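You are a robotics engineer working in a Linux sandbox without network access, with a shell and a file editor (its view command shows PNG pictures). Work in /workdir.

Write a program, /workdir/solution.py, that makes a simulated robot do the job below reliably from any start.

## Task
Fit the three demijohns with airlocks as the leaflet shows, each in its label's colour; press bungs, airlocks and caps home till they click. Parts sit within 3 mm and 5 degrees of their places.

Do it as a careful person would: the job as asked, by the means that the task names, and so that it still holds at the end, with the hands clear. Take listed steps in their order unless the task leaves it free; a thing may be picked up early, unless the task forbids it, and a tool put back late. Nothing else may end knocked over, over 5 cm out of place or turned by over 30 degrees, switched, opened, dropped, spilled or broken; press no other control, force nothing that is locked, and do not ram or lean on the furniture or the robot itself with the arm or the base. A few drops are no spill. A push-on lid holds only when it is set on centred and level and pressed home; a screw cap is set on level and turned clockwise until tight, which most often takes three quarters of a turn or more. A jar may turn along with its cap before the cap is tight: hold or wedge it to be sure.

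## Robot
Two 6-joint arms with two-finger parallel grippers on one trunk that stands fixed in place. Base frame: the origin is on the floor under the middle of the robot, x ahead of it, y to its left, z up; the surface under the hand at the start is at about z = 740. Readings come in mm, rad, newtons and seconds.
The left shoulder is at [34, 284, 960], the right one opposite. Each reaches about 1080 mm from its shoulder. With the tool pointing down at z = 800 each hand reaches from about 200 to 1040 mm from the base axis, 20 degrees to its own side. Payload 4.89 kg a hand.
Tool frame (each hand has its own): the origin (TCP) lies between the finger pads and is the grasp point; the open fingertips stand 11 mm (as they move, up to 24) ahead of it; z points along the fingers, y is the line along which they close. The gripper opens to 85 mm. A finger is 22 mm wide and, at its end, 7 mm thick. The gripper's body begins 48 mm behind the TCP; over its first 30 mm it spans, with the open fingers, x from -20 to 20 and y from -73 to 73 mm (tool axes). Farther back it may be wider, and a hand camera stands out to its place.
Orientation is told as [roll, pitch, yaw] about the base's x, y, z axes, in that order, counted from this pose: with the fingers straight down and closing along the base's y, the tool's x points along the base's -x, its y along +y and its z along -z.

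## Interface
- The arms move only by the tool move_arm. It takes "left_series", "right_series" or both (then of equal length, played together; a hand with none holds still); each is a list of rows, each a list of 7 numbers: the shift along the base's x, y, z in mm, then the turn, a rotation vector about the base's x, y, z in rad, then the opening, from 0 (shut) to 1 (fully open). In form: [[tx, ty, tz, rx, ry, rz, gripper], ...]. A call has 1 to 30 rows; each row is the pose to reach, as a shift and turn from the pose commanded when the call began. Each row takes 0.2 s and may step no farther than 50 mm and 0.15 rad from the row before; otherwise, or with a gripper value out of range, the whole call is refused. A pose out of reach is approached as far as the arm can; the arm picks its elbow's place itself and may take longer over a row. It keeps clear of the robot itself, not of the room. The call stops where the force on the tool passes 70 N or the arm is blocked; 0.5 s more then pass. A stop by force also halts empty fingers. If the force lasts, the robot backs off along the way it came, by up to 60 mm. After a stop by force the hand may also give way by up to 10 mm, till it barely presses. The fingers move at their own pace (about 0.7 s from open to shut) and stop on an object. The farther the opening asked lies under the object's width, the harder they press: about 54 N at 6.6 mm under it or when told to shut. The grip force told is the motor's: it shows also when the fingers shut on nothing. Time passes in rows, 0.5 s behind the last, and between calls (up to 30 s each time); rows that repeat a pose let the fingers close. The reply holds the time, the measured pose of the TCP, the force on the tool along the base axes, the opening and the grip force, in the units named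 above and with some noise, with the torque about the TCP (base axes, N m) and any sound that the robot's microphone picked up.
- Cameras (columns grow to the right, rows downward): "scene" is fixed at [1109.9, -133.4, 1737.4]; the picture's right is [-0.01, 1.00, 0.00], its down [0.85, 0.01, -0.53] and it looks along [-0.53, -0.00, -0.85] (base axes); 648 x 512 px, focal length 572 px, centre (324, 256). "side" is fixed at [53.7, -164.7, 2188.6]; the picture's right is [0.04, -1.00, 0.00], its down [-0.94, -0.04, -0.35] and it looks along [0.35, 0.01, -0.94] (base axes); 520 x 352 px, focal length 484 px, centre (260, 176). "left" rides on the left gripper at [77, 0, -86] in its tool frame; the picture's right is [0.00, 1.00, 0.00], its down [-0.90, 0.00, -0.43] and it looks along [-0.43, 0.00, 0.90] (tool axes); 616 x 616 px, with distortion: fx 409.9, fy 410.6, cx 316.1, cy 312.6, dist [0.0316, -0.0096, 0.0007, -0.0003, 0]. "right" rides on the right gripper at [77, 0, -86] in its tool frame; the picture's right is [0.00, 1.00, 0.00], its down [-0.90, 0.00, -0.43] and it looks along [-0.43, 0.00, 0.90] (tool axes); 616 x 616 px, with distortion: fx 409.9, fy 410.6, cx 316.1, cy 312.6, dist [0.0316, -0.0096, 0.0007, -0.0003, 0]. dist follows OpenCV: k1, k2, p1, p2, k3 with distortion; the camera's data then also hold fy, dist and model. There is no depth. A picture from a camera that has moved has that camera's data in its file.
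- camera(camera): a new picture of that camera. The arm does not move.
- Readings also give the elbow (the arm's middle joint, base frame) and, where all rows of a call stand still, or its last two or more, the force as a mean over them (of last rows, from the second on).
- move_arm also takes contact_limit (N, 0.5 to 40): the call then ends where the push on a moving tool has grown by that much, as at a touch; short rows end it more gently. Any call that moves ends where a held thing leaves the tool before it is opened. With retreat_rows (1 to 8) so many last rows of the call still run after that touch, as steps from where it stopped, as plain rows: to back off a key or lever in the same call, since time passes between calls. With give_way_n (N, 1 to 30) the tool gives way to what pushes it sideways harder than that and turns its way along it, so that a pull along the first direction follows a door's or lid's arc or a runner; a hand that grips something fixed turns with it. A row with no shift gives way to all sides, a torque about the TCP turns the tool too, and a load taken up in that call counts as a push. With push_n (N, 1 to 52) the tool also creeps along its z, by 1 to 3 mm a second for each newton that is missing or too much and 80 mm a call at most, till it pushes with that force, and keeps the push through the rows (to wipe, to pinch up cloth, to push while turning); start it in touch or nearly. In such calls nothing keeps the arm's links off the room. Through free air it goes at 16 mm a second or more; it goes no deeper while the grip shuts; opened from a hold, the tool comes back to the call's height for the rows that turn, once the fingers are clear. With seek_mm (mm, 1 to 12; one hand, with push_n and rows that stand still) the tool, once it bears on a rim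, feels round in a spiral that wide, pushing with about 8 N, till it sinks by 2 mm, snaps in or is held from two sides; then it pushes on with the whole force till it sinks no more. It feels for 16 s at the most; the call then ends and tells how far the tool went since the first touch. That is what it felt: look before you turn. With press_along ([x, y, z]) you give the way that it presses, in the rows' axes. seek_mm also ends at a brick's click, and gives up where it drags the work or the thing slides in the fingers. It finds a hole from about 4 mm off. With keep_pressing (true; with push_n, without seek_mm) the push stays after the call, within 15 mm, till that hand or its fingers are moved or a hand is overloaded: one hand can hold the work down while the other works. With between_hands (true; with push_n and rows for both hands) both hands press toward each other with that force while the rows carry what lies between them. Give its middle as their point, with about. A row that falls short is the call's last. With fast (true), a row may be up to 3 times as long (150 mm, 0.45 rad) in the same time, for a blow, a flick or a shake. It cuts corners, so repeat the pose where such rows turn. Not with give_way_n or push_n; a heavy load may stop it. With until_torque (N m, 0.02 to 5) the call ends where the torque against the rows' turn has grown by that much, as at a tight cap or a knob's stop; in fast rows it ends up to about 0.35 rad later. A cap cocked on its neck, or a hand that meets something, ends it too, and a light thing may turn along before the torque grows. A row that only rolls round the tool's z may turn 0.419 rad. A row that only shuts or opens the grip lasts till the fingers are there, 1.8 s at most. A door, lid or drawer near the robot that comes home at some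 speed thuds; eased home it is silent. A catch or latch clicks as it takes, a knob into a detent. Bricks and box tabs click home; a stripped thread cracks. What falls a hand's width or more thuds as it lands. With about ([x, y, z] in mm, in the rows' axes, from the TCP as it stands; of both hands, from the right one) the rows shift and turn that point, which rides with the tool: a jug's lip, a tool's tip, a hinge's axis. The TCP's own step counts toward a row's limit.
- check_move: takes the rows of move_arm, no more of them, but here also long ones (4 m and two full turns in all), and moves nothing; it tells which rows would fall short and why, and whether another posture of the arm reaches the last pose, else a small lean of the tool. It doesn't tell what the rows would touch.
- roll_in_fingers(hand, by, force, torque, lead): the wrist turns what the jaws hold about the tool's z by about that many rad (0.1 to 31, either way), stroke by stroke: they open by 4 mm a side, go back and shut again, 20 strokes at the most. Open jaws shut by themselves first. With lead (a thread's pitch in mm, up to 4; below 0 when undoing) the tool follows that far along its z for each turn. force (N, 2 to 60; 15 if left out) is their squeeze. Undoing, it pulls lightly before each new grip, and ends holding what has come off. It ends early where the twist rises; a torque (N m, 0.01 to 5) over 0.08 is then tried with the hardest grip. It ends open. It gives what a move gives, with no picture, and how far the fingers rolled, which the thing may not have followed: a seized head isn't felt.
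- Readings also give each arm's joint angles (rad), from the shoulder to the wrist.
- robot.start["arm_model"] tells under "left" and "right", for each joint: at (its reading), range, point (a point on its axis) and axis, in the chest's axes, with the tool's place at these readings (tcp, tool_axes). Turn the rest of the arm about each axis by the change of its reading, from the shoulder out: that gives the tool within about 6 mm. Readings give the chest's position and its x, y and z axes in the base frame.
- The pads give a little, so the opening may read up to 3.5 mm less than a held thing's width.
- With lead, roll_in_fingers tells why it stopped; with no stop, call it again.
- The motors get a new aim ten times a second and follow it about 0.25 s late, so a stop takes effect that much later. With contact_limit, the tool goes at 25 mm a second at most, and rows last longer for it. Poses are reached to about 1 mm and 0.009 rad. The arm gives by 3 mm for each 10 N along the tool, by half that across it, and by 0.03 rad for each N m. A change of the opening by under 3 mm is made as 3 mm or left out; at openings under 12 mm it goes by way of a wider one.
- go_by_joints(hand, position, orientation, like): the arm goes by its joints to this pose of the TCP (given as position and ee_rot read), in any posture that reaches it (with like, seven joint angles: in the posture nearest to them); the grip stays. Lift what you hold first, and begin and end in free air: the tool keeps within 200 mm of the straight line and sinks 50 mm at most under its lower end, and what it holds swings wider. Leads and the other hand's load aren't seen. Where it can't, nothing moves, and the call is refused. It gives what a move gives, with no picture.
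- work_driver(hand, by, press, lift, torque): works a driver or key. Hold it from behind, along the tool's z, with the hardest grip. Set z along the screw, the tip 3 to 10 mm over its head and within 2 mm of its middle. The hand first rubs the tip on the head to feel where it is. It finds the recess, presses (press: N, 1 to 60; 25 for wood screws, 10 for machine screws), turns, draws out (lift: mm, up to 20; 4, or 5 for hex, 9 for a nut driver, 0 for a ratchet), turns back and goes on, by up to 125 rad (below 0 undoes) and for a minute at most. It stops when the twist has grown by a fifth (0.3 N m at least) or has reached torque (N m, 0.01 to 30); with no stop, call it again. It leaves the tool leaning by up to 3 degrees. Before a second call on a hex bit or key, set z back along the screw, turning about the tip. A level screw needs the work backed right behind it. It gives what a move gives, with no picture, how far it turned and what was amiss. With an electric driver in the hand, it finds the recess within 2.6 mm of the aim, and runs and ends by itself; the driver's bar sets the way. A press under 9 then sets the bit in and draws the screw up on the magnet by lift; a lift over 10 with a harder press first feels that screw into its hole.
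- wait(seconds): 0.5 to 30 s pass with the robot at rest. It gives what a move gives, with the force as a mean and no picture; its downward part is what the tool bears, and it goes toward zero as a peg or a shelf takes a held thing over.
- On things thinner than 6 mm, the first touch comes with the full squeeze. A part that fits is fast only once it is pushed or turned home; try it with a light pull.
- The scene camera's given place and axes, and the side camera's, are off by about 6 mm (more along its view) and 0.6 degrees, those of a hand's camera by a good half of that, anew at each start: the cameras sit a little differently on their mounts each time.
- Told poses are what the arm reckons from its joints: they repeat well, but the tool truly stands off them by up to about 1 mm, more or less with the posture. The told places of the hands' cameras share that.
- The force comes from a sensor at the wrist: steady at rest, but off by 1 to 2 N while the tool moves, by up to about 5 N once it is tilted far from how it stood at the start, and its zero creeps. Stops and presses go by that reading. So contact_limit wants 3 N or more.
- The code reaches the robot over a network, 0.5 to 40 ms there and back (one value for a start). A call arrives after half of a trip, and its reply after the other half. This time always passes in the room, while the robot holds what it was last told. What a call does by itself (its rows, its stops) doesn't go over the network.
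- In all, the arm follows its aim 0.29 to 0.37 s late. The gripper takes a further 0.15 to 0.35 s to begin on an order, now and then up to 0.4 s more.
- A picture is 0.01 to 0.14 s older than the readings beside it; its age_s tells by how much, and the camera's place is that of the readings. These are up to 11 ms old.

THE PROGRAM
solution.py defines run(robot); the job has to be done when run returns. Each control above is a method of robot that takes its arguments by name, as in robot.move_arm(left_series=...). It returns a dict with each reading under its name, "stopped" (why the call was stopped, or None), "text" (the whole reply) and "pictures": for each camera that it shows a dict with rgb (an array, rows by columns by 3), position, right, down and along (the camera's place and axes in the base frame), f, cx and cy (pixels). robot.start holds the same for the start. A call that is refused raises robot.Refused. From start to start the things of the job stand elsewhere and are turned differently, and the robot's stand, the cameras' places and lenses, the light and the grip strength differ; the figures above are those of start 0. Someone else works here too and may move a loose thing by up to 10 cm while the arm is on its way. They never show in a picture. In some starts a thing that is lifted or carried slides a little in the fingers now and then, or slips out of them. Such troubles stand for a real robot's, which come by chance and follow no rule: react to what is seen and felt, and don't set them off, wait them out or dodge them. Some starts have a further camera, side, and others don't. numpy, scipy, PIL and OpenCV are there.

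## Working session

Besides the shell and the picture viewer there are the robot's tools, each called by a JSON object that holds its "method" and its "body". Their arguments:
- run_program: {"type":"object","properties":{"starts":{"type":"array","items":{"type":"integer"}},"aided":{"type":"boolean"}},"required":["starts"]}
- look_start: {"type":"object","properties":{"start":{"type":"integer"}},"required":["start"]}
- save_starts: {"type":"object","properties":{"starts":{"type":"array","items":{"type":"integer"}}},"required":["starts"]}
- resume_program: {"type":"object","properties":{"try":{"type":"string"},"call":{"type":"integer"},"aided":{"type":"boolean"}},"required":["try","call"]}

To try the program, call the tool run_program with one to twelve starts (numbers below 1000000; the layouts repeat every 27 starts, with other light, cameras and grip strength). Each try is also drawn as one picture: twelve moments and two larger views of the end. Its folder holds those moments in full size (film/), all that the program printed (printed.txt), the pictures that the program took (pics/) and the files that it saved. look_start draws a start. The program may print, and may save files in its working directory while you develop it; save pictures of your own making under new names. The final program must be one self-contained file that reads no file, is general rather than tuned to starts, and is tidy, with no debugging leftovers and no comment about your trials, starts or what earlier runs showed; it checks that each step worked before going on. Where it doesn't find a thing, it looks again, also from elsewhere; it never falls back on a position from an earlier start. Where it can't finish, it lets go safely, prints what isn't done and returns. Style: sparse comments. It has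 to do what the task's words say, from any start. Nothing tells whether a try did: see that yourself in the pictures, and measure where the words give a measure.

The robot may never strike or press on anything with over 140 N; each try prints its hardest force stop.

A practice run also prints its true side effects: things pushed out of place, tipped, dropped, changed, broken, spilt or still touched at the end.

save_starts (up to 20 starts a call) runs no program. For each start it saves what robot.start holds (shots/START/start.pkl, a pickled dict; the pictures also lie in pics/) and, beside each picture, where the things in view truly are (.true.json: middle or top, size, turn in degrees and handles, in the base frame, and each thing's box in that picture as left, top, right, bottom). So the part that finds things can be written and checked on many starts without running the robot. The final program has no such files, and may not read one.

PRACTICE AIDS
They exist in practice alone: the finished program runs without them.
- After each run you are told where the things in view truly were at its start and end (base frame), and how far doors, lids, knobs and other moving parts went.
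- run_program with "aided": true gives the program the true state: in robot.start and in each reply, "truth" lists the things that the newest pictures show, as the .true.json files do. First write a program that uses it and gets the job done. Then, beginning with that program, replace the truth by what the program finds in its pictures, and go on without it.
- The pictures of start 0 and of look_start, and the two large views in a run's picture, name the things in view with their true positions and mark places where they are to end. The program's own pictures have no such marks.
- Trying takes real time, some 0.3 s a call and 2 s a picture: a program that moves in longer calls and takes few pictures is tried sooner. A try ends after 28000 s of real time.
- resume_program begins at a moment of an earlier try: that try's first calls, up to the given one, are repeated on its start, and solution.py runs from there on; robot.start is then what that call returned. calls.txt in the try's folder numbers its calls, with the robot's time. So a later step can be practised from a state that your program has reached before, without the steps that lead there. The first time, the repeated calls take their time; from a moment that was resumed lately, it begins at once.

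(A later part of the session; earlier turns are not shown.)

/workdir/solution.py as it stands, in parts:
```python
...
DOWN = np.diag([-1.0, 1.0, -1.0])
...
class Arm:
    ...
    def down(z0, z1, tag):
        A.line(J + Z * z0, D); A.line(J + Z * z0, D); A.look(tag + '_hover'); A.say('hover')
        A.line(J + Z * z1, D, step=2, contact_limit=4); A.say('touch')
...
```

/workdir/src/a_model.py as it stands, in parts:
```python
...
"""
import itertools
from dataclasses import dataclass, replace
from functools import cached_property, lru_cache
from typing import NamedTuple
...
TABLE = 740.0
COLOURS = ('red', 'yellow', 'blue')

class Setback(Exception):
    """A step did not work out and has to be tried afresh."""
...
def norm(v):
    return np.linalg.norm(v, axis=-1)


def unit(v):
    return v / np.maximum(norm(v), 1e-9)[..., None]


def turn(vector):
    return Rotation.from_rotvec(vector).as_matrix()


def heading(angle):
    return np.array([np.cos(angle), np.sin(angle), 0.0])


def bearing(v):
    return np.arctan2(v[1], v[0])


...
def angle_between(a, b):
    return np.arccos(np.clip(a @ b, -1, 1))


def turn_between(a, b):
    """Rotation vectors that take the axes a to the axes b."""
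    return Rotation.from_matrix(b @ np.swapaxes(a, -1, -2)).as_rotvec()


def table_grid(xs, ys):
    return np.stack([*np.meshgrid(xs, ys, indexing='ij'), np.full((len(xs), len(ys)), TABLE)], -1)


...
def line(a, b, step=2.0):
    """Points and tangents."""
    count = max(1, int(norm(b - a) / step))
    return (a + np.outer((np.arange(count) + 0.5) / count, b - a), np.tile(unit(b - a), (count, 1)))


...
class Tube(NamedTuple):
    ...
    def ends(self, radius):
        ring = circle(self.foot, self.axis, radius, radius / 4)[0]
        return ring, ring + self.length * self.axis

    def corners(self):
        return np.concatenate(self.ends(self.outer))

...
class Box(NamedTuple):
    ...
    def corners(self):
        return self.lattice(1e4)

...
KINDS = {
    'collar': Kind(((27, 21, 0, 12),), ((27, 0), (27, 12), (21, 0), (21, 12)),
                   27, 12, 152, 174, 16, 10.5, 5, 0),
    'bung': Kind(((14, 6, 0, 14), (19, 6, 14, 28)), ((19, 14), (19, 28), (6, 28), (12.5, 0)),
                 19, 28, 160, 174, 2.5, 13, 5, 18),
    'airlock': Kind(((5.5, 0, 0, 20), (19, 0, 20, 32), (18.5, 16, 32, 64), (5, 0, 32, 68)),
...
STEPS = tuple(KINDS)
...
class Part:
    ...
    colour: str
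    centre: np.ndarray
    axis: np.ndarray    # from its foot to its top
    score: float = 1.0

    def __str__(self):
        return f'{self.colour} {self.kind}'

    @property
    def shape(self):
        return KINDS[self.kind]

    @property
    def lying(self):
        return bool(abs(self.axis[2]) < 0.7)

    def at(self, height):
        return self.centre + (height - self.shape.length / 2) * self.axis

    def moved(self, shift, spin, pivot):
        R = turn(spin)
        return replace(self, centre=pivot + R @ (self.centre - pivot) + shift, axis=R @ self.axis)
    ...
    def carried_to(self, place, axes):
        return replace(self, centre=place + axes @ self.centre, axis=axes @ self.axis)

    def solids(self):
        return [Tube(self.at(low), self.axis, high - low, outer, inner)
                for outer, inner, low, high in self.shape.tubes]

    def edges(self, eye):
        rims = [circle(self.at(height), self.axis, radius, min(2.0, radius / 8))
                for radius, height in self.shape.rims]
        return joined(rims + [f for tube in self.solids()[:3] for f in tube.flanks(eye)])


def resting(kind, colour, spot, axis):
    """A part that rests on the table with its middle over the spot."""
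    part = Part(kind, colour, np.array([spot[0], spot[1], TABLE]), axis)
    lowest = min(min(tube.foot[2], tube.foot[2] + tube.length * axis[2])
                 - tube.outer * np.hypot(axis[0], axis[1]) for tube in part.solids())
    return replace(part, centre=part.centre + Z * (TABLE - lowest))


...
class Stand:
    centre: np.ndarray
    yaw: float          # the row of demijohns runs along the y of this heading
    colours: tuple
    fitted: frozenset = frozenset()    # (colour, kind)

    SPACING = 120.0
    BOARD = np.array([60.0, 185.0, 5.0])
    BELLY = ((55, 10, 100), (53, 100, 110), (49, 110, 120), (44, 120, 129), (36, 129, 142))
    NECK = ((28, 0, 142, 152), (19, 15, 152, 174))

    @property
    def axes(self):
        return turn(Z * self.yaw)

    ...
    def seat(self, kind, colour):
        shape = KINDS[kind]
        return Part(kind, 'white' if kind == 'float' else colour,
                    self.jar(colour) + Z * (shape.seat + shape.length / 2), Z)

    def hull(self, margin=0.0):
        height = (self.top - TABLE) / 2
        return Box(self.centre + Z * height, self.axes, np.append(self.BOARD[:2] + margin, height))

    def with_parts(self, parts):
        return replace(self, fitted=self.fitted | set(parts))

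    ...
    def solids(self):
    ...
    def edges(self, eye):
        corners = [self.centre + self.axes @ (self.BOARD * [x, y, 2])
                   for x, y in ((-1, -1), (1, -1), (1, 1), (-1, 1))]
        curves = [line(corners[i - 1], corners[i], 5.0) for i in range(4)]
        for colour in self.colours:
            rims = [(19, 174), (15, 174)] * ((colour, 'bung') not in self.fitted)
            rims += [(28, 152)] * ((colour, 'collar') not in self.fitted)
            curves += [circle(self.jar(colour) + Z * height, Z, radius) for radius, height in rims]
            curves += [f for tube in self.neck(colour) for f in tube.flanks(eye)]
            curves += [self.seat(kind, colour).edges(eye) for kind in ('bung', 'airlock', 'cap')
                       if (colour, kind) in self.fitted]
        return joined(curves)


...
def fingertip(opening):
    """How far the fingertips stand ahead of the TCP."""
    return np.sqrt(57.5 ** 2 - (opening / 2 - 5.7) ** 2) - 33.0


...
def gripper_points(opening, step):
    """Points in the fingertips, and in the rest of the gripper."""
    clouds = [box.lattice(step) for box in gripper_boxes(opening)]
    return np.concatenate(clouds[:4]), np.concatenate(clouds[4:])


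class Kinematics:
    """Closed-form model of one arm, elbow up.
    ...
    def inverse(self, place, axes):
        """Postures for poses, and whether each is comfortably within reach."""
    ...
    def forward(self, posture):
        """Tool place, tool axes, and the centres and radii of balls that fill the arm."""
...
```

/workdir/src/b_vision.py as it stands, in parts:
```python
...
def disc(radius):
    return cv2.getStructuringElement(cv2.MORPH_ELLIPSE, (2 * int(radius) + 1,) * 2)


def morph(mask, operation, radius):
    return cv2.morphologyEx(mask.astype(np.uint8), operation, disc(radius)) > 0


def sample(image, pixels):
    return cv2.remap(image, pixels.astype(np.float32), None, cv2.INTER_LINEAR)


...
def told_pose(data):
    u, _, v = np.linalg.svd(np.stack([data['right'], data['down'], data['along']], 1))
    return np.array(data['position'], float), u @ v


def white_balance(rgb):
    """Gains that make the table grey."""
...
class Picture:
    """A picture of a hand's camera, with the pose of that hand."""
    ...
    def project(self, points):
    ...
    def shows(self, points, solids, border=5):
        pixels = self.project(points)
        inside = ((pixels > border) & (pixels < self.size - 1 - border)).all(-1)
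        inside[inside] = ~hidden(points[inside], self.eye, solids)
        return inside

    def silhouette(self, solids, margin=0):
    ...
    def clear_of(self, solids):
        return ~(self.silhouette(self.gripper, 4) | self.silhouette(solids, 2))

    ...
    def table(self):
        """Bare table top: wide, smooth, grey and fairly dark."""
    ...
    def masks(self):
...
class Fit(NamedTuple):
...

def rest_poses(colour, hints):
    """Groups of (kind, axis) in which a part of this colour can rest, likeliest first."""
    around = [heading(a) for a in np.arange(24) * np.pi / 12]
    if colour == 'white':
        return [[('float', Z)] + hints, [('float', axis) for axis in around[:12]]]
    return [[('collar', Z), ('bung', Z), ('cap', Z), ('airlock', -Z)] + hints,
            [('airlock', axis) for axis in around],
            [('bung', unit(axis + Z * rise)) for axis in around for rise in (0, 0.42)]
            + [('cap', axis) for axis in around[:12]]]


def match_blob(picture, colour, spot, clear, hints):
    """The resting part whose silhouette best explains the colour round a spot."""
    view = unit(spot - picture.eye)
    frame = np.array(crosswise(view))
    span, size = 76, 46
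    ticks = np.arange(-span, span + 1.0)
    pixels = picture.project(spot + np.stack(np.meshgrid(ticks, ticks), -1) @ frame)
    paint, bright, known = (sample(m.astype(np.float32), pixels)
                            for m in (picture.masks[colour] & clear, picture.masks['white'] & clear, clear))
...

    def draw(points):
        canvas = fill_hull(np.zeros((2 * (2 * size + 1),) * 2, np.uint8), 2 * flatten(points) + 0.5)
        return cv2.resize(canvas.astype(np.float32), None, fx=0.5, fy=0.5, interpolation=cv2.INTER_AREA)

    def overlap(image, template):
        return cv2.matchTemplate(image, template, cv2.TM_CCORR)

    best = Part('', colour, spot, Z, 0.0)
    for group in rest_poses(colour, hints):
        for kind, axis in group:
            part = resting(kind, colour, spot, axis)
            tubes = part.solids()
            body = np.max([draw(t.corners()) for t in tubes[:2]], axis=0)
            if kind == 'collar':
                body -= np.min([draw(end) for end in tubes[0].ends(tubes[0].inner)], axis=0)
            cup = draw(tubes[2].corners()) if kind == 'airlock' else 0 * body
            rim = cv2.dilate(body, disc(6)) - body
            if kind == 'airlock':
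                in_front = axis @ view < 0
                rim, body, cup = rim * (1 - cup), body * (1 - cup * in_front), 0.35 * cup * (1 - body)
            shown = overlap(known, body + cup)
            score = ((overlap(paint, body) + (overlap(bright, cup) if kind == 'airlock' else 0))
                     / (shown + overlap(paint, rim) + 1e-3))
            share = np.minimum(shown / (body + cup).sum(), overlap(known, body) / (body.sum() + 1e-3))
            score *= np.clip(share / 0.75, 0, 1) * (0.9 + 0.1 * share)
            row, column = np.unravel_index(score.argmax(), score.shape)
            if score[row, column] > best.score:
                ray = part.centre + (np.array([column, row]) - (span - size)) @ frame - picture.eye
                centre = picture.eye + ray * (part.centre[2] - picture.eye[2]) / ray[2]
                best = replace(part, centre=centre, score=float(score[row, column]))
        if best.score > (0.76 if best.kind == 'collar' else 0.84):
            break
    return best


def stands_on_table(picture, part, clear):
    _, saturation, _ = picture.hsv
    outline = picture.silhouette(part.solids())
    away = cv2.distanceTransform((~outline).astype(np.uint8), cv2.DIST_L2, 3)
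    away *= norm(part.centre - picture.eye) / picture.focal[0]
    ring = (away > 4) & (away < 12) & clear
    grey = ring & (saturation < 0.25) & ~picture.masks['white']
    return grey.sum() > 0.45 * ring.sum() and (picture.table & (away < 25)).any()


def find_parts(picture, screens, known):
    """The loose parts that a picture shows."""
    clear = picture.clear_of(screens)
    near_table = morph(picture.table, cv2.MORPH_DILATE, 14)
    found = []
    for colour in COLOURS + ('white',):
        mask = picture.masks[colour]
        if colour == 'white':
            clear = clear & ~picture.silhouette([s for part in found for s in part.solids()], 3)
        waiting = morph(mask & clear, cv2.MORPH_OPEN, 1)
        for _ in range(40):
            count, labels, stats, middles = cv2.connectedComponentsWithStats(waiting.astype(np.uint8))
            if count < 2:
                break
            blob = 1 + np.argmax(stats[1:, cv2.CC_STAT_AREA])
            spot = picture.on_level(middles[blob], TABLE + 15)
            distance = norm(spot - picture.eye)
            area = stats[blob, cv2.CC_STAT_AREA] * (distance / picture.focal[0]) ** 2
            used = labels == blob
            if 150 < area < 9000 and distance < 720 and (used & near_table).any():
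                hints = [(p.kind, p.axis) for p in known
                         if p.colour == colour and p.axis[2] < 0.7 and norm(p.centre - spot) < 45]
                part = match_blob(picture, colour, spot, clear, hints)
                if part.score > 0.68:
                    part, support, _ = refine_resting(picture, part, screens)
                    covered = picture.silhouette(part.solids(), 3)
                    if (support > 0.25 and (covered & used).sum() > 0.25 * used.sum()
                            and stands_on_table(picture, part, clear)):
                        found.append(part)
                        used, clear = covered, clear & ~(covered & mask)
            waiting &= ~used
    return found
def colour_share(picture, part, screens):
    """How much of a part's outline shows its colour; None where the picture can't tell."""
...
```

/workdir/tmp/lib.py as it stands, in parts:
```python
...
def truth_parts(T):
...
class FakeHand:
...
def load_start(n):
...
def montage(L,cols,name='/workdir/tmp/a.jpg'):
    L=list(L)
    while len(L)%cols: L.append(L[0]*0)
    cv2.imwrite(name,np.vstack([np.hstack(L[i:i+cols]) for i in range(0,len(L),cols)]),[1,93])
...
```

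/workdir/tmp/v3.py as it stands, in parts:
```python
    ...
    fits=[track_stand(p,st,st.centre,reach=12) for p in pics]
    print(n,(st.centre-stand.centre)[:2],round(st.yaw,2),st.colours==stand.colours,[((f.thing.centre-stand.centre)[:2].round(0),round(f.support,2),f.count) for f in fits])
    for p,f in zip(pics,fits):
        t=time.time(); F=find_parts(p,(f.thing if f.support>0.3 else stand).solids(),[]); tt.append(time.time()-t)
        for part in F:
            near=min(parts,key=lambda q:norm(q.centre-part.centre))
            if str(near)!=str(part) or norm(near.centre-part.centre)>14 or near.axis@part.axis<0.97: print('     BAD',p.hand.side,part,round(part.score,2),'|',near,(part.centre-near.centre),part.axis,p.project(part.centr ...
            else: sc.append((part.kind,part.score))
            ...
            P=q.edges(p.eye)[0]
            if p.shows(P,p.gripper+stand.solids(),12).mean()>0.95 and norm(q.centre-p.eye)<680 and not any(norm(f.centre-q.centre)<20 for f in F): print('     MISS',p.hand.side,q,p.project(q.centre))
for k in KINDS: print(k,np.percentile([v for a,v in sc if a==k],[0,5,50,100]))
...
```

```bash
cd /workdir; python - <<'EOF'
s=open('src/b_vision.py').read()
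a=s.index('def rest_poses('); b=s.index('def match_blob')
s=s[:a]+'''def rest_poses(kinds, hints):
    """Groups of (kind, axis) in which parts can rest, likeliest first."""
    around = [heading(a) for a in np.arange(24) * np.pi / 12]
    groups = [[(kind, Z) for kind in kinds if kind != 'airlock'] + hints,
              [('airlock', axis) for axis in around],
              [('airlock', -Z), ('bung', -Z)] + [(kind, axis) for kind in ('cap', 'float') for axis in around[:12]]
              + [('bung', unit(axis + Z * rise)) for axis in around for rise in (0, 0.42)]]
    return [[pose for pose in group if pose[0] in kinds] for group in groups]


'''+s[b:]
s=s.replace("def match_blob(picture, colour, spot, clear, hints):","def match_blob(picture, colour, spot, clear, poses):")
a=s.index("    best = Part('', colour, spot, Z, 0.0)"); b=s.index('def stands_on_table')
s=s[:a]+'''    best = Part('', colour, spot, Z, 0.0)
    for kind, axis in itertools.chain(*(group for group in poses if best.score < 0.87)):
        part = resting(kind, colour, spot, axis)
        tubes = part.solids()
        body = np.max([draw(t.corners()) for t in tubes[:2]], axis=0)
        if kind == 'collar':
            body -= np.min([draw(end) for end in tubes[0].ends(tubes[0].inner)], axis=0)
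        rim = cv2.dilate(body, disc(7)) - cv2.dilate(body, disc(1))
        pale = 0 * body
        if kind == 'airlock':
            cup = draw(tubes[2].corners())
            rim, body, pale = rim * (1 - cup), body * (1 - cup * (axis @ view < 0)), 0.35 * cup * (1 - body)
        elif kind == 'float' and not part.lying:
            top = draw(tubes[0].ends(tubes[0].outer)[int(axis[2] > 0)])
            body, pale = top, 0.2 * (body - top)
        shown = overlap(known, body + pale)
        score = (overlap(paint, body) + overlap(bright, pale)) / (shown + overlap(paint, rim) + 1e-3)
        share = np.minimum(shown / (body + pale).sum(), overlap(known, rim) / (rim.sum() + 1e-3) + 0.1)
        share = np.minimum(share, overlap(known, body) / (body.sum() + 1e-3))
        score *= 0.93 * share if part.upset else 0.5 + 0.5 * share
        row, column = np.unravel_index(score.argmax(), score.shape)
        if score[row, column] > best.score:
            ray = part.centre + (np.array([column, row]) - (span - size)) @ frame - picture.eye
            centre = picture.eye + ray * (part.centre[2] - picture.eye[2]) / ray[2]
            best = replace(part, centre=centre, score=float(score[row, column]))
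    return best


'''+s[b:]
s=s.replace("    for kind, axis in itertools.chain(*(group for group in poses if best.score < 0.87)):","    for kind, axis in (pose for group in poses if best.score < 0.87 for pose in group):")
s=s.replace("    return grey.sum() > 0.45 * ring.sum() and","    return grey.sum() > (0.7 if part.upset else 0.45) * ring.sum() and")
s=s.replace('''def find_parts(picture, screens, known):
    """The loose parts that a picture shows."""''','''def find_parts(picture, screens, wanted, known):
    """The loose parts that a picture shows; wanted tells the kinds for each colour."""''')
s=s.replace('''    for colour in COLOURS + ('white',):
        mask = picture.masks[colour]''','''    for colour, kinds in wanted.items():
        mask = picture.masks[colour]''')
s=s.replace("part = match_blob(picture, colour, spot, clear, hints)","part = match_blob(picture, colour, spot, clear, rest_poses(kinds, hints))")
s=s.replace("if part.score > 0.68:","if part.score > 0.66:")
open('src/b_vision.py','w').write(s)
s=open('src/a_model.py').read()
s=s.replace('''    def at(self, height):''','''    @property
    def upset(self):
        """Airlocks are laid out on their sides, the other parts upright."""
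        return not self.lying if self.kind == 'airlock' else bool(self.axis[2] < 0.7)

    def at(self, height):''')
open('src/a_model.py','w').write(s)
s=open('tmp/v3.py').read()
s=s.replace(".solids(),[])",".solids(),{**{c:['collar','bung','airlock','cap'] for c in COLOURS},'white':['float']},[])")
s=s.replace("    print(n,(st.centre","    if 0: print(n,(st.centre").replace("print('     BAD',","print(n,'BAD',").replace("print('     MISS',","print(n,'MISS',")
open('tmp/v3.py','w').write(s)
EOF
python tmp/v3.py
```

```text
8 BAD right red bung 0.71 | red cap [-7.76  1.64  4.  ] [0. 0. 1.] [420.67 446.4 ]
13 MISS left blue airlock [ 97.75 389.41]
15 BAD right yellow bung 0.78 | yellow cap [-6.7   7.51  4.  ] [0. 0. 1.] [187.41 429.98]
15 BAD right yellow bung 0.71 | yellow airlock [-11.48  -8.94  -5.  ] [0. 0. 1.] [335.48 416.22]
16 BAD left blue bung 0.73 | blue cap [-14.16  18.15   4.  ] [0. 0. 1.] [ 20.35 411.78]
17 BAD right red bung 0.83 | red cap [-13.45   6.69   4.  ] [0. 0. 1.] [ 68.53 423.44]
17 BAD right white float 0.67 | red airlock [-7.61 -4.06 -3.5 ] [0. 0. 1.] [236.71 430.8 ]
19 BAD left white float 0.7 | blue collar [-138.14  342.74    5.  ] [0.01 1.   0.  ] [421.34  22.32]
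20 BAD right red bung 0.67 | red cap [-6.64 -0.98  4.  ] [0. 0. 1.] [212.3 446.9]
33 BAD right white float 0.7 | blue airlock [-13.85  18.59  -8.  ] [0.85 0.52 0.  ] [193.02 382.49]
35 BAD right red bung 0.75 | red cap [-1.7  -0.85  4.  ] [0. 0. 1.] [421.11 439.54]
36 BAD right red bung 0.68 | red cap [-3.65 -3.78  4.  ] [0. 0. 1.] [369.25 371.92]
39 BAD left white float 0.96 | white float [  4.55 -14.66   0.5 ] [0. 0. 1.] [ 55.72 293.58]
42 BAD right white float 0.67 | yellow airlock [32.06 17.6  -8.  ] [-0.67  0.75  0.  ] [414.81 433.24]
44 BAD right white float 0.68 | yellow airlock [ 1.09 17.81 -8.  ] [-0.94  0.35  0.  ] [ 25.55 321.17]
46 BAD left white float 0.66 | yellow airlock [ 1.52 23.46 -8.  ] [1.   0.04 0.  ] [ 34.91 308.57]
collar [0.67 0.72 0.9  0.96]
bung [0.7  0.82 0.96 0.99]
airlock [0.67 0.75 0.91 0.96]
float [0.67 0.79 0.95 0.98]
cap [0.7  0.88 0.98 0.99]
1.2135945939003152 3.164858102798462
```

```bash
cd /workdir; cat > src/c_hand.py <<'EOF'


# ---------------------------------------------------------------- one arm with its gripper and camera

class Hand:
    def __init__(self, robot, side):
        start = robot.start
        self.robot, self.side = robot, side
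        self.arm = Kinematics(start['arm_model'][side], np.array(start['chest position']))
        self.read(start)
        data = start['pictures'][side]
        eye, axes = told_pose(data)
        self.mount = ((eye - self.place) @ self.axes, self.axes.T @ axes)
        self.balance = white_balance(data['rgb'])
        self.correction = np.zeros(6)
        self.first_picture = Picture(data, self, self.opening)
        self.asked = min(self.opening, WIDEST)
        self.held = None    # a part, in the tool frame
        self.clicked = False

    def read(self, reply):
        self.place = np.array(reply[f'{self.side}_position'], float)
        self.axes = Rotation.from_euler('xyz', reply[f'{self.side}_ee_rot']).as_matrix() @ DOWN
        self.opening = reply[f'{self.side}_grip_width']
        self.grip = reply[f'{self.side}_finger_force']

    @property
    def posture(self):
        return self.arm.inverse(self.place, self.axes)[0]

    @property
    def load(self):
        return self.held.carried_to(self.place, self.axes)

    def grips(self):
        return self.grip > 4 and abs(self.opening - 2 * self.held.shape.radius) < 5

    def picture(self):
        return Picture(self.robot.camera(camera=self.side)['pictures'][self.side], self, self.opening)

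    def play(self, poses, **options):
        """Goes through (place, axes) poses; tells whether a touch ended the move."""
        while poses:
            rows = [np.concatenate([place - self.place, turn_between(self.axes, axes), [self.asked / WIDEST]])
                    for place, axes in poses[:30]]
            rows = list(itertools.takewhile(lambda row: norm(row[3:6]) < 2.2, rows))
            try:
                reply = self.robot.move_arm(**{f'{self.side}_series': np.array(rows).tolist()}, **options)
            except self.robot.Refused as refusal:
                raise Setback(f'a move was refused: {refusal}') from None
            self.read(reply)
            self.clicked |= bool(re.search(r'heard:.*(snap|click)', reply['text']))
            if self.held and not self.grips():
                raise Setback(f'the {self.held} is not in the fingers')
            if reply['stopped']:
                if 'as was asked' in reply['stopped']:
                    return True
                raise Setback(reply['stopped'])
            if 'push_n' not in options and norm(self.place - poses[len(rows) - 1][0]) > 8:
                raise Setback(f'the {self.side} hand fell short')
            poses = poses[len(rows):]
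        return False

    def straight(self, places, axes=None, step=30.0):
        """Poses along straight lines through the places; the tool turns on the first."""
        axes = self.axes if axes is None else axes
        poses, spin = [], turn_between(axes, self.axes)
        for start, end in zip([self.place, *places], places):
            count = int(max(norm(end - start) / step, norm(spin) / 0.1)) + 1
            poses += [(end + left * (start - end), turn(left * spin) @ axes) for left in np.arange(count)[::-1] / count]
            spin = 0 * spin
        return poses

    def glide(self, places, axes=None, step=30.0):
        poses = self.straight(places, axes, step)
        self.play(poses + poses[-1:])

    def creep(self, places, axes=None, step=30.0, limit=7.0):
        """Moves slowly and stops at a touch; tells whether there was one."""
        return self.play(self.straight(places, axes, step), contact_limit=limit)

    def settle(self, place, axes):
        for _ in range(3):
            if norm(place - self.place) < 0.35 and norm(turn_between(self.axes, axes)) < 0.008:
                break
            self.glide([place], axes, step=4.0)

    def open_to(self, width):
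        self.asked = float(np.clip(width, 0, WIDEST))
        self.play([(self.place, self.axes)])

    def push_down(self, force, **options):
        self.play([(self.place, self.axes)] * 4, push_n=force, press_along=[0, 0, -1], **options)
EOF
cat > src/d_scene.py <<'EOF'


# ---------------------------------------------------------------- what stands where

class Room:
    """A map of the table: where it is bare, and what stands on it besides the things of the job.

    Walls rise at its far and right edges. The leaflet leans back, wooden things are low, and
    whatever else is not seen to be bare counts as tall.
    """
    STEP = 5.0

    def __init__(self):
        self.cells = table_grid(np.arange(200, 1450, self.STEP), np.arange(-1100, 850, self.STEP))
        self.bare = np.zeros(self.cells.shape[:2], bool)
        self.votes = np.zeros(self.bare.shape + (3,), np.float32)

    def take_in(self, picture, stand, parts, screens):
        clear = picture.clear_of(screens)
        ground = picture.table | picture.silhouette([s for part in parts for s in part.solids()], 8)
        layers = np.dstack([ground, clear, picture.masks['wood'], picture.masks['white']]) & clear[..., None]
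        seen = sample(layers.astype(np.float32), picture.project(self.cells))
        seen *= (norm(self.cells - picture.eye) < 780)[..., None]
        self.bare |= seen[..., 0] > 0.5
        if stand:
            self.bare |= stand.hull().distance(self.cells) < 20
        self.votes += seen[..., 1:]
        self.outline()

    def outline(self):
        rows, columns = (np.flatnonzero(self.bare.sum(axis) > 8) for axis in (1, 0))
        self.far, self.right = self.cells[rows[-1], columns[0], :2]
        on_table = np.zeros_like(self.bare)
        on_table[rows[0]:rows[-1], columns[0]:columns[-1]] = True
        taken = on_table & ~morph(self.bare, cv2.MORPH_CLOSE, 2)
        wood, white = (taken & (self.votes[..., i] > 0.45 * self.votes[..., 0]) for i in (1, 2))
        wood = morph(morph(wood, cv2.MORPH_CLOSE, 2), cv2.MORPH_OPEN, 1)
        labels, count = ndimage.label(morph(morph(white, cv2.MORPH_CLOSE, 5), cv2.MORPH_OPEN, 4))
        leaflet = labels == 1 + np.argmax(np.bincount(labels.ravel(), minlength=2)[1:])
        self.leaflet_front = self.cells[leaflet, 0].min(initial=self.far)
        tall = morph(taken & ~wood & ~leaflet, cv2.MORPH_OPEN, 4)
        self.fields = np.dstack([cv2.distanceTransform((~mask).astype(np.uint8), cv2.DIST_L2, 5) - 0.5
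                                 for mask in (wood, leaflet, tall, taken | ~on_table)]) * self.STEP

    def lookup(self, points):
        index = np.clip(np.rint((points[..., :2] - self.cells[0, 0, :2]) / self.STEP).astype(int),
                        0, np.array(self.bare.shape) - 1)
        return self.fields[index[..., 0], index[..., 1]]

    def gap(self, points):
        x, y, height = points[..., 0], points[..., 1], points[..., 2] - TABLE
        over_leaflet = np.maximum((height - 10 - 1.3 * (x - self.leaflet_front)) / 1.64, height - 250)
        things = np.maximum(self.lookup(points)[..., :3], np.stack([height - 32, over_leaflet, height - 170], -1))
        return np.minimum(things.min(-1), np.minimum(self.far - x, y - self.right))


class Way(NamedTuple):
    """A straight-sided approach, from a safe hover down to a goal."""
    hand: Hand
    axes: np.ndarray
    places: list
    opening: float
    held: Part


def turned_onto(source, target):
    """Tool axes that point a direction of the tool frame along the target, all round it."""
    def frame(axis, side):
        side = unit(side - axis * (side @ axis))
        return np.stack([axis, side, np.cross(axis, side)], 1)
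    level = np.cross(Z, target) if abs(target[2]) < 0.9 else Y
    return turn(np.outer(np.arange(24) * np.pi / 12, target)) @ frame(target, level) @ frame(source, Y).T


def pad_reach(part, direction, opening):
    """How far the pads stand out from the TCP in a direction of the tool frame."""
    tip = fingertip(2 * part.shape.radius)
    return (11 * abs(direction[0]) + (opening / 2 + 7) * abs(direction[1])
            + max(tip * direction[2], (tip - 38) * direction[2]))


def best_hold(part, axis, opening, floors):
    """The part between the pads, in the tool frame, or None.

    floors are (direction, distance): the pads may not reach farther that way from its middle.
    """
    shape = part.shape
    tip = fingertip(2 * shape.radius)
    centres = table_grid(np.arange(-20.0, 21), tip + np.arange(-24, 30, 0.5)).reshape(-1, 3)[:, [0, 2, 1]] * [1, 0, 1]
    for direction, distance in floors:
        centres = centres[pad_reach(part, direction, opening) - centres @ direction <= distance]
    if not len(centres):
        return None
    wide = np.concatenate([np.arange(low + 0.5, high) for outer, _, low, high in shape.tubes
                           if outer > shape.radius - 1])
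    x, _, z = (centres.T[..., None] + np.outer(axis, wide - shape.length / 2)[:, None])
    contact = np.clip(np.minimum(11 - abs(x), 18 - abs(z - tip + 18)) / 7, 0, 1).sum(1)
    best = np.argmax(contact - 0.04 * abs(centres[:, 0]) - 0.03 * abs(centres[:, 2] - tip + 10))
    return replace(part, centre=centres[best], axis=axis) if contact[best] > 1.5 else None


class Scene:
    """Keeps track of all things, and finds collision-free ways among them."""
    WIDE, CLOSE = 18.0, 3.0    # least clearance when travelling and when creeping
    WARY = 100.0               # the stand is loose, so travel keeps this much farther from its sides

    def __init__(self, hands):
        self.hands = hands
        self.room = Room()
        self.stand = None
        self.loose = []

    def wanted(self):
        fitted = self.stand.fitted if self.stand else ()
        kinds = {c: [k for k in STEPS if k != 'float' and (c, k) not in fitted] for c in COLOURS}
        return {**kinds, 'white': ['float']}

    def take_in(self, picture, load=None):
        screens = (self.stand.solids() if self.stand else []) + (load.solids() if load else [])
        found = find_parts(picture, screens, self.wanted(), self.loose)
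        kept = []
        for old in self.loose:
            rivals = [new for new in found if norm(new.centre - old.centre) < 30
                      or new.colour == 'white' and min(s.distance(new.centre) for s in old.solids()) < 6]
            others = [s for part in self.loose + found if norm(part.centre - old.centre) > 30 for s in part.solids()]
            share = colour_share(picture, old, screens + others)
            if share is not None and share < 0.15 or any(new.score > old.score - 0.08 for new in rivals):
                continue
            kept.append(old)
            found = [new for new in found if new not in rivals]
        self.loose = kept + found
        if picture.eye[2] > TABLE + 200 and picture.table.mean() > 0.05:
            self.room.take_in(picture, self.stand, found, screens)

    def gap(self, points, ignore=None, wary=False):
        """Distance of points from everything but the table top and the robot."""
        result = self.room.gap(points)
        if self.stand:
            distance = self.stand.hull(self.WARY * wary).distance(points)
            near = distance < 70
            if near.any() and not wary:
                distance[near] = np.min([s.distance(points[near]) for s in self.stand.solids()], axis=0)
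            result = np.minimum(result, distance)
        low = points[..., 2] < TABLE + 110
        if low.any():
            cloud, distance = points[low], result[low]
            bounds = Box((cloud.max(0) + cloud.min(0)) / 2, np.eye(3), np.ptp(cloud, axis=0) / 2)
            for part in self.loose:
                if part is not ignore and bounds.distance(part.centre) < 110:
                    for solid in part.solids()[:3]:
                        distance = np.minimum(distance, solid.distance(cloud))
            result[low] = distance
        return result

    def clearance(self, hand, places, axes, opening, held=None, ignore=None, wary=False, tips=True):
        """The least gap round the arm and what it holds, for each pose; below 0 out of reach."""
        axes = np.broadcast_to(axes, (len(places), 3, 3))
        posture, ok = hand.arm.inverse(places, axes)
        result = np.full(len(places), -1e3)
        if not ok.any():
            return result
        places, axes, balls, radii = hand.arm.forward(posture[ok])
        fingertips, body = gripper_points(round(opening), 22.0 if wary else 10.0)
        cloud = [body] + [fingertips] * tips + [s.corners()[::2] for s in (held.solids() if held else [])]
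        points = np.concatenate([balls, places[:, None] + np.concatenate(cloud) @ np.swapaxes(axes, 1, 2)], 1)
        over_table = points[..., 2] - TABLE
        if not wary:
            over_table[:, len(radii) + len(body):] = np.inf
        gaps = np.minimum(self.gap(points, ignore, wary), over_table)
        gaps[:, :len(radii)] -= radii
        other, = (h for h in self.hands if h is not hand)
        theirs = np.vstack([other.arm.forward(other.posture)[2], other.place - 55 * other.axes[:, 2]])
        ours = np.concatenate([balls, (places - 55 * axes[..., 2])[:, None]], 1)
        sizes = np.append(radii, 110)
        apart = norm(ours[:, :, None] - theirs) - sizes[:, None] - sizes
        result[ok] = np.minimum(gaps.min(1), apart.min((1, 2)) if wary == 'arms' else np.inf)
        return result

    def route(self, hand, place, axes, opening):
        """Poses that take the hand to a pose through free air."""
        def between(a, b, step, spin):
            for count in itertools.count(max(1, int(abs(b - a).max() / spin))):
                places, frames = hand.arm.forward(np.linspace(a, b, count + 1))[:2]
                if (norm(np.diff(places, axis=0)).max() < step
                        and norm(turn_between(frames[:-1], frames[1:])).max() < spin):
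                    return places[1:], frames[1:]

        def clearance(places, frames):
            return self.clearance(hand, places, frames, max(opening, hand.opening), hand.held, wary='arms')

        start, goal = hand.posture, hand.arm.inverse(place, axes)[0]
        places, frames = hand.arm.forward(np.linspace(start, goal, 3))[:2]
        vias = [(p + Z * rise - back * unit((p - hand.arm.base) * [1, 1, 0]), f) for p, f in zip(places, frames)
                for rise in (0, 60, 130, 220) for back in (0, 110, 240) if rise or back]
        places, frames = (np.array(column) for column in zip(*vias))
        free = clearance(places, frames) > self.WIDE
        nodes = np.vstack([start, goal, hand.arm.inverse(places[free], frames[free])[0]])
        spots = hand.arm.forward(nodes)[0]
        costs = 4 + norm(spots[:, None] - spots) / 45 + abs(nodes[:, None] - nodes).max(-1) / 0.24
        at_start = clearance(hand.place[None], hand.axes)[0]
        checked = set()
        while True:
            length, before = dijkstra(costs, indices=0, return_predecessors=True)
            if not np.isfinite(length[1]):
                raise Setback(f'no free way for the {self.side_of(hand)} hand')
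            chain = [1]
            while chain[0]:
                chain.insert(0, before[chain[0]])
            for a, b in zip(chain, chain[1:]):
                least = self.WIDE - 3 if a else np.clip(at_start - 2, 0, self.WIDE - 3)
                if (a, b) not in checked and clearance(*between(nodes[a], nodes[b], 25, 0.13)).min() < least:
                    costs[a, b] = np.inf
                    break
                checked.add((a, b))
            else:
                poses = []
                for a, b in zip(chain, chain[1:]):
                    poses += zip(*between(nodes[a], nodes[b], 44, 0.13))
                    poses += poses[-1:]
                return poses

    def way_down(self, hand, place, axes, opening, held, rise, run, ignore=None, tips=True):
        """A way to a place: it ends with a drop by rise, after a straight run of about that length or more."""
        knee = place + Z * rise
        drop = np.linspace(place, knee, 4)
        if self.clearance(hand, drop, axes, opening, ignore=ignore, tips=tips).min() < self.CLOSE:
            return None
        back = -axes[:, 2]
        for direction in [back] + [unit(back + Z), Z] * bool(back[2] < 0.99):
            lengths = np.arange(10.0, 340, 10)
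            places = knee + np.outer(lengths, direction)
            safe = np.flatnonzero(self.clearance(hand, places, axes, opening, held, wary=True) > self.WIDE)
            if len(safe):
                end = safe[np.argmin(abs(lengths[safe] - run))]
                if self.clearance(hand, places[:end + 1], axes, opening, held, ignore).min() > self.CLOSE:
                    return Way(hand, axes, [places[end], knee, place], opening, held)
        return None

    def ranked(self, hand, places, frames, opening, ignore=None, tips=True):
        """The cost of each pose that is free, with its index."""
        gaps = self.clearance(hand, places, frames, opening, ignore=ignore, tips=tips)
        postures = hand.arm.inverse(places, frames)[0]
        costs = (2.5 * np.maximum(16 - gaps, 0) + 2 * abs(postures - hand.posture).max(1)
                 + 20 * np.maximum(0.6 - postures[:, 2], 0) + 6 * abs(postures[:, 4]))
        return sorted((costs[i], i) for i in np.flatnonzero(gaps > self.CLOSE))

    def way_to_seat(self, hand, held, seat, prefer=None):
        frames = turned_onto(held.axis, Z)
        if prefer is not None:
            frames = np.vstack([turn(turn_axis(prefer @ held.axis, Z))[None] @ prefer, frames])
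        places = seat.centre - frames @ held.centre
        opening = 2 * held.shape.radius + 10
        facing = self.stand.axes[:, 0] * np.sign(self.stand.axes[0, 0])
        options = [(cost + 3 * frames[i, :, 1] @ np.cross(facing, Z) - 30 * (i == 0 and prefer is not None), i)
                   for cost, i in self.ranked(hand, places, frames, opening, tips=False)]
        for _, i in sorted(options)[:10]:
            way = self.way_down(hand, places[i], frames[i], opening, held,
                                held.shape.mouth - held.shape.seat + 8, 40, tips=False)
            if way:
                return way
        return None

    def way_to_spot(self, hand, held, fitter, origin, ignore=None):
        """A way to lay a part on an open spot, a step nearer to the pose in which it can be fitted."""
        spots = self.room.cells[::5, ::5].reshape(-1, 3)
        space = np.minimum(self.gap(spots + Z * 10, ignore), self.room.lookup(spots)[:, 3])
        away = norm((spots - fitter.arm.base)[:, :2])
        merit = (np.minimum(space, 95) + 0.4 * np.minimum(self.stand.hull().distance(spots), 160)
                 - 0.04 * norm(spots - origin) - 0.1 * abs(away - 560))
        usable = (space > 55) & (away > 380) & (away < 780) & (spots[:, 1] > self.room.right + 230)
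        usable &= norm((spots - hand.arm.base)[:, :2]) < 860
        spots, merit = spots[usable], merit[usable]
        flat = held.kind == 'airlock' or abs(held.axis[0]) < 0.8 and held.axis[2] > 0.5 and self.upside_down
        for _ in range(8):
            if not len(spots):
                break
            spot = spots[np.argmax(merit)]
            far = norm(spots - spot) > 70
            spots, merit = spots[far], merit[far]
            yield spot
EOF
echo
```

```text
(no output)
```

```bash
cd /workdir; python - <<'EOF'
s=open('src/d_scene.py').read()
a=s.index("        other, = (h for h in self.hands if h is not hand)"); b=s.index("    def route(")
s=s[:a]+'''        result[ok] = gaps.min(1)
        return result

    def other(self, hand):
        return self.hands[1 - self.hands.index(hand)]

    def apart(self, hand, places, axes):
        """The gap between the two arms, for each pose of one."""
        def balls(arm, posture):
            place, frame, centres, radii = arm.forward(posture)
            return np.concatenate([centres, (place - 55 * frame[..., 2])[..., None, :]], -2), np.append(radii, 110)
        ours, radii = balls(hand.arm, hand.arm.inverse(places, axes)[0])
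        theirs, _ = balls(self.other(hand).arm, self.other(hand).posture)
        return (norm(ours[:, :, None] - theirs) - radii[:, None] - radii).min((1, 2))

'''+s[b:]
s=s.replace('''            return self.clearance(hand, places, frames, max(opening, hand.opening), hand.held, wary='arms')
''','''            return np.minimum(self.apart(hand, places, frames),
                              self.clearance(hand, places, frames, max(opening, hand.opening), hand.held, wary=True))
''')
s=s.replace("clearance(hand.place[None], hand.axes)[0]","clearance(hand.place[None], hand.axes[None])[0]").replace("{self.side_of(hand)}","{hand.side}")
a=s.index("    def way_to_seat(")
s=s[:a]+'''    def way_to_seat(self, hand, held, seat, opening, carrying=True):
        frames = turned_onto(held.axis, Z)
        places = seat.centre - frames @ held.centre
        row = self.stand.axes[:, 1]
        options = [(cost - 4 * frames[i, :, 1] @ row, i)
                   for cost, i in self.ranked(hand, places, frames, opening, tips=False)]
        for _, i in sorted(options)[:12]:
            way = self.way_down(hand, places[i], frames[i], opening, held if carrying else None,
                                seat.shape.mouth - seat.shape.seat + 6, 50, tips=False)
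            if way:
                return way._replace(held=held)
        return None

    def way_to_press(self, seat):
        """With the fingertips on top of a part, or with their lower corners if the tool must lean."""
        for lean, hand in itertools.product(np.radians([0, 15, -15, 30, -30]), self.hands):
            axis = leaning(lean)
            touch = np.array([11 * np.sign(lean), 0, fingertip(PRESSING)])
            way = self.way_to_seat(hand, replace(seat, centre=touch - axis * seat.shape.length / 2, axis=axis),
                                   seat, PRESSING, carrying=False)
            if way:
                return way
        return None

    def open_spots(self, hands, origin, ignore):
        """Free places on the table that all these hands reach, best first."""
        spots = self.room.cells[::5, ::5].reshape(-1, 3)
        space = np.minimum(self.gap(spots + Z * 10, ignore), self.room.lookup(spots)[:, 3])
        away = np.array([norm((spots - hand.arm.base)[:, :2]) for hand in hands])
        merit = (np.minimum(space, 95) + 0.4 * np.minimum(self.stand.hull().distance(spots), 160)
                 - 0.03 * norm(spots - origin) - 0.1 * abs(away - 580).max(0))
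        usable = (space > 55) & (away.min(0) > 400) & (away.max(0) < 850) & (spots[:, 1] > self.room.right + 230)
        while usable.any():
            spot = spots[usable][np.argmax(merit[usable])]
            usable &= norm(spots - spot) > 70
            yield spot

    def way_to_table(self, hand, held, flat, fitter, origin, ignore=None):
        """A way to set a part down, upright or flat, where the fitting hand can take it."""
        opening = 2 * held.shape.radius + 12
        for spot in itertools.islice(self.open_spots({hand, fitter}, origin, ignore), 8):
            outward = bearing(spot - fitter.arm.base)
            goals = [heading(outward + a) for a in np.radians([0, 45, -45, 90, -90])] if flat else [Z]
            frames = np.concatenate([turned_onto(held.axis, axis) for axis in goals])
            frames = frames[(frames[:, 2, 2] < -0.45) & (abs(frames[:, 2, 1]) < 0.3)]
            if not len(frames):
                return None
            places = resting(held.kind, held.colour, spot, goals[0]).centre - frames @ held.centre
            options = [(cost + 40 * abs(frames[i, 2, 1]), i) for cost, i in self.ranked(hand, places, frames, opening, ignore)]
            for _, i in sorted(options)[:4]:
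                way = self.way_down(hand, places[i], frames[i], opening, held, 30, 50, ignore)
                if way:
                    return way
        return None

    def fitter(self, seat):
        """The hand that reaches a seat best."""
        return min(self.hands, key=lambda hand: norm((seat.centre - hand.arm.base)[:2]))

    def grasps(self, part, floor):
        """Free grasps of a part, cheapest first, as (hand, place, axes, opening, held).

        floor gives, for the part's axis in the tool frame, the limit to the pads where it is set down.
        """
        options = []
        for play in (14, 8):
            opening = 2 * part.shape.radius + play
            holds, known = [], {}
            for lean in np.arange(24) * np.pi / 12:
                axis = leaning(lean)
                for axes in turned_onto(axis, part.axis):
                    key = (lean, *np.round(axes[2], 2))
                    if axes[2, 2] < -0.62 and key not in known:
                        floors = [(-axes[2], part.centre[2] - TABLE - 1.5), floor(axis)]
                        known[key] = best_hold(part, axis, opening, floors)
                    if known.get(key):
                        holds.append((part.centre - axes @ known[key].centre, axes, known[key]))
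            if holds:
                places, frames, helds = (np.array(column) for column in zip(*holds))
                extra = 30 * np.arccos(np.minimum(-frames[:, 2, 2], 1)) + 30 * abs(frames[:, 2, 1]) + 14 - play
                options += [(cost + extra[i], (hand, places[i], frames[i], opening, helds[i]))
                            for hand in self.hands for cost, i in self.ranked(hand, places, frames, opening, part)]
        return [grasp for _, grasp in sorted(options, key=lambda option: option[0])]

    def way_to_grasp(self, part, floor, onward):
        """The best way to take a part such that onward(hand, held) finds a way to go on with it."""
        goes_on = {}
        for hand, place, axes, opening, held in self.grasps(part, floor)[:160]:
            key = (hand, *np.round(held.axis, 2))
            if key not in goes_on:
                goes_on[key] = onward(hand, held)
            way = goes_on[key] and self.way_down(hand, place, axes, opening, held, 35, 70, part)
            if way:
                return way
        return None

    def grasp_to_fit(self, part, seat):
        shape = part.shape
        return None if part.upset else self.way_to_grasp(
            part, lambda axis: (-axis, shape.depth - shape.length / 2),
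            lambda hand, held: fit_for_seat(held) and self.way_to_seat(hand, held, seat, 2 * shape.radius + 10))

    def grasp_to_shift(self, part, seat):
        shape, flat = part.shape, rests_flat_next(part)

        def floor(axis):
            if flat:
                return unit(Z - axis * axis[2]), shape.radius - 1.5
            return -axis, shape.length / 2 - 1.5
        return self.way_to_grasp(part, floor, lambda hand, held: self.way_to_table(
            hand, held, flat, self.fitter(seat), part.centre, part))
'''
s=s.replace('''def pad_reach(''','''def leaning(angle):
    """The axis of a part in the tool frame; at 0 its top points to the wrist."""
    return np.array([-np.sin(angle), 0.0, -np.cos(angle)])


def pad_reach(''')
s=s.replace('''class Scene:''','''def fit_for_seat(held):
    """Whether a part lies in the fingers so that it can be fitted."""
    shape = held.shape
    reach = pad_reach(held, -held.axis, 0) + held.centre @ held.axis + shape.length / 2
    usual = leaning(np.radians(75) if held.kind == 'airlock' else 0)
    return reach < shape.depth + 4 and angle_between(held.axis, usual) < 0.6


def rests_flat_next(part):
    """A part that stands on its head is laid flat first, and then stood up."""
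    return part.kind == 'airlock' or part.axis[2] < -0.7


class Scene:''')
open('src/d_scene.py','w').write(s)
s=open('src/a_model.py').read()
s=s.replace("import itertools\n","import itertools\nimport re\n")
s=s.replace("COLOURS = (","WIDEST, PRESSING = 85.0, 24.0    # openings of the gripper\nCOLOURS = (")
s=s.replace('''    fitted: frozenset = frozenset()    # (colour, kind)
''','''    fitted: frozenset = frozenset()    # (colour, kind)
    focus: str = ''     # the one demijohn whose edges count
''')
s=s.replace('''        curves = [line(corners[i - 1], corners[i], 5.0) for i in range(4)]
        for colour in self.colours:
''','''        curves = [] if self.focus else [line(corners[i - 1], corners[i], 5.0) for i in range(4)]
        for colour in [self.focus] if self.focus else self.colours:
''')
open('src/a_model.py','w').write(s)
EOF
cat > tmp/f1.py <<'EOF'
exec(open('/workdir/tmp/lib.py').read())
class FR:
    class Refused(Exception): pass
def synth_room(c):
    r=Room(); d=r.cells-c; x,y=d[...,0],d[...,1]
    tab=(abs(x)<450)&(abs(y)<640)
    leaf=(x>235)&(y>-250)&(y<170); pump=np.hypot(x-315,y+500)<95; wood=(abs(x-50)<29)&(abs(y+320)<102)
    r.bare=tab&~leaf&~pump&~wood; r.votes[...,0]=1; r.votes[...,1]=wood; r.votes[...,2]=leaf; r.outline(); return r
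def setup(n):
    s,T=load_start(n); parts,stand,holder=truth_parts(T)
    R=FR(); R.start=s; hands=[Hand(R,k) for k in ('right','left')]
    sc=Scene(hands); sc.room=synth_room(stand.centre); sc.stand=stand; sc.loose=parts
    return sc
def desc(sc,w,part):
    g=sc.clearance(w.hand,w.places[-1][None],w.axes,w.opening,ignore=part)[0]
    return f"{w.hand.side[0]}{np.degrees(np.arccos(min(1,-w.axes[2,2]))):.0f}/{g:.0f}"
if __name__=='__main__':
  for n in map(int,sys.argv[1:]):
    sc=setup(n); out=[]; t0=time.time()
    for kind in STEPS:
        for col in sc.stand.colours:
            seat=sc.stand.seat(kind,col); part=[p for p in sc.loose if str(p)==str(seat)][0]
            w=sc.grasp_to_fit(part,seat)
            if w: out.append(desc(sc,w,part))
            else:
                w=sc.grasp_to_shift(part,seat)
                out.append('S'+desc(sc,w,part) if w else f'[NONE {part} {(part.centre-sc.stand.centre)[:2]}]')
            sc.loose.remove(part); sc.stand=sc.stand.with_parts([(col,kind)])
            if KINDS[kind].push and not sc.way_to_press(seat): out.append('[NOPRESS]')
    print(n,sc.stand.centre[:2],' '.join(out),round(time.time()-t0),flush=True)
EOF
(python tmp/f1.py $(seq 0 13) > tmp/o1.txt 2>&1 &  python tmp/f1.py $(seq 14 26) > tmp/o2.txt 2>&1; wait); cat tmp/o1.txt tmp/o2.txt
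```

```text
0 [ 670. -140.] r0/41 r0/21 r15/18 r0/16 l0/46 l0/17 r0/47 r0/19 r0/20 r0/60 r0/60 r15/19 r0/42 r0/42 r0/41 8
1 [ 770. -140.] r15/10 r15/24 l0/41 r0/43 l15/38 l0/53 r15/21 r0/17 r0/47 l30/21 r0/29 r0/18 r0/42 r0/42 r15/32 7
2 [ 670. -140.] r0/24 l0/18 l0/41 r0/41 l0/53 l15/17 r15/14 l33/16 r0/19 r0/60 r0/60 r15/22 r0/18 r0/42 r0/42 8
3 [ 770. -240.] r0/33 r15/19 l15/39 r0/21 r0/22 r0/53 r0/21 r0/23 r0/47 r0/53 r0/60 r0/7 r0/42 r15/9 r0/42 6
4 [720. -90.] l15/39 r0/32 l0/41 r0/53 r15/20 l0/49 r0/38 r0/42 r30/29 r0/60 l15/3 r0/60 r0/33 r0/26 r15/18 8
5 [ 770. -190.] r15/21 r15/4 l0/41 r0/34 l15/51 r0/18 r0/14 r0/34 Sr15/27 r15/7 r0/59 r0/30 r0/17 [NONE yellow cap [ 257. -204.]] r0/42 7
6 [670. -40.] l0/41 l0/20 l0/41 l0/53 r0/53 r0/19 r0/17 r0/47 l0/33 r0/25 r0/60 r0/47 r0/42 r0/16 r0/42 6
7 [ 670. -240.] r0/41 r0/13 l0/41 r0/16 l15/49 l0/53 r15/39 r0/40 r0/47 r0/52 r15/24 r0/47 r0/42 r15/24 r0/15 7
8 [ 820. -140.] Sl15/26 [NONE yellow collar [112.  76.]] l0/41 r0/53 r0/34 l15/51 r21/8 r0/47 r15/28 r30/3 r0/36 r15/52 r0/42 r0/42 Sr45/8 5
9 [ 670. -140.] r0/41 l0/21 l0/41 r0/18 r0/47 r0/27 r0/38 r0/47 r0/47 r0/60 r15/27 r0/60 r0/18 l0/42 r15/17 8
10 [ 670. -240.] r0/25 r0/41 l0/40 r0/53 r0/53 l0/26 r0/47 r0/47 r0/17 r0/13 r0/60 r0/25 r0/42 r0/42 l0/42 7
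11 [ 720. -240.] r0/21 r0/41 r0/41 r0/53 l15/51 l0/53 r30/20 r0/19 r0/11 r30/15 r0/18 r0/58 r0/42 r0/32 r0/42 6
12 [ 770. -140.] r0/41 l15/39 r0/25 l30/46 r0/53 l0/53 r15/41 r0/47 r15/21 r15/8 r0/51 l30/6 r0/42 r0/32 r0/42 6
13 [720. -90.] r0/35 l15/22 l0/28 r0/53 r15/15 l0/53 r0/31 r0/47 [NONE red airlock [ -11. -270.]] r0/15 r0/19 r0/56 r0/42 r15/21 r0/42 6
14 [720. -90.] r0/18 l15/24 l0/41 l15/51 l0/53 r0/53 r0/12 r0/38 r0/22 r0/25 r15/14 r15/11 r0/42 r0/23 r0/42 9
15 [720. -90.] r0/41 r0/41 l0/37 r0/28 l0/46 l0/28 r0/47 r0/10 l0/47 r0/46 r0/50 l30/16 r0/21 r0/42 r0/42 6
16 [720.  10.] l0/21 l0/41 l0/41 l15/20 l0/30 l0/53 r0/47 Sl21/3 r0/23 l0/60 r0/28 l0/47 Sl45/17 r0/30 l0/24 10
17 [ 720. -190.] r0/26 l15/36 l0/16 r0/34 r0/53 l0/39 r0/24 r0/18 r15/3 r0/60 r0/60 r0/16 r15/25 r0/22 r0/32 7
18 [ 670. -240.] r0/41 r0/41 l0/40 r0/33 r0/21 l15/18 r0/22 r0/47 r15/15 r0/60 r0/34 r0/34 r0/42 [NONE yellow cap [ 244. -218.]] r0/42 5
19 [ 820. -190.] r0/41 r15/12 l15/39 Sl30/33 r0/29 r0/53 r0/47 r0/36 l0/35 Sl45/20 r0/16 r15/24 r15/30 r0/42 r0/42 7
20 [ 770. -140.] Sr45/6 l15/39 l0/31 r0/43 r0/53 l15/51 l0/47 r15/32 r15/38 r0/34 r0/60 r0/6 r0/20 r0/42 r15/25 6
21 [ 670. -240.] r0/34 r0/34 l0/41 r0/13 r0/31 l0/53 r0/28 r0/39 r15/41 r0/60 r0/28 r0/60 r0/34 r0/42 r0/35 6
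22 [ 670. -140.] l15/39 r0/41 l0/17 r0/53 l0/53 l0/53 r0/23 r0/47 r0/36 r0/17 l0/60 r0/56 r15/17 r0/40 r0/42 5
23 [ 820. -190.] r15/16 r15/31 l15/16 r0/53 l30/46 r0/21 r15/39 r0/38 r0/23 r15/22 r15/20 r0/60 r0/42 r15/37 r0/42 5
24 [820. -90.] r15/35 r15/18 l0/41 r0/21 l15/30 l0/53 r0/24 r21/25 r0/47 l30/19 r0/26 r15/52 r0/42 r0/32 l0/42 6
25 [ 720. -190.] r0/41 r0/16 l0/25 l30/46 r0/53 l15/19 r0/47 r0/23 r0/31 r0/42 r0/60 r15/20 r0/27 r0/28 r0/26 7
26 [ 770. -240.] r15/19 r0/19 r0/31 r0/53 r0/53 r0/14 r0/47 r0/18 r0/12 r0/60 r0/60 r15/20 r0/42 r0/28 r15/16 6
```

```bash
cd /workdir; cat > tmp/f2.py <<'EOF'
exec(open('/workdir/tmp/lib.py').read())
L=[]
for n in (5,18,8,13):
    s,T=load_start(n); parts,stand,holder=truth_parts(T)
    d=dict(s['pictures']['scene']); h=FakeHand(s,'right'); p=Picture(d,h,85)
    g=table_grid(stand.centre[0]+np.arange(-150,480,1.),stand.centre[1]+np.arange(-680,320,1.))
    im=sample(d['rgb'][...,::-1].astype('f4'),p.project(g)).astype('u1').copy()
    for x in range(-100,480,100): cv2.line(im,(0,x+150),(12,x+150),(0,255,0)); cv2.putText(im,str(x),(14,x+154),0,0.4,(0,255,0))
    for y in range(-600,320,100): cv2.line(im,(y+680,0),(y+680,12),(0,255,0)); cv2.putText(im,str(y),(y+670,24),0,0.4,(0,255,0))
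    cv2.putText(im,str(n),(50,60),0,1,(0,255,0)); L.append(im)
montage(L,2)
EOF
python tmp/f2.py
```

```text
(no output)
```

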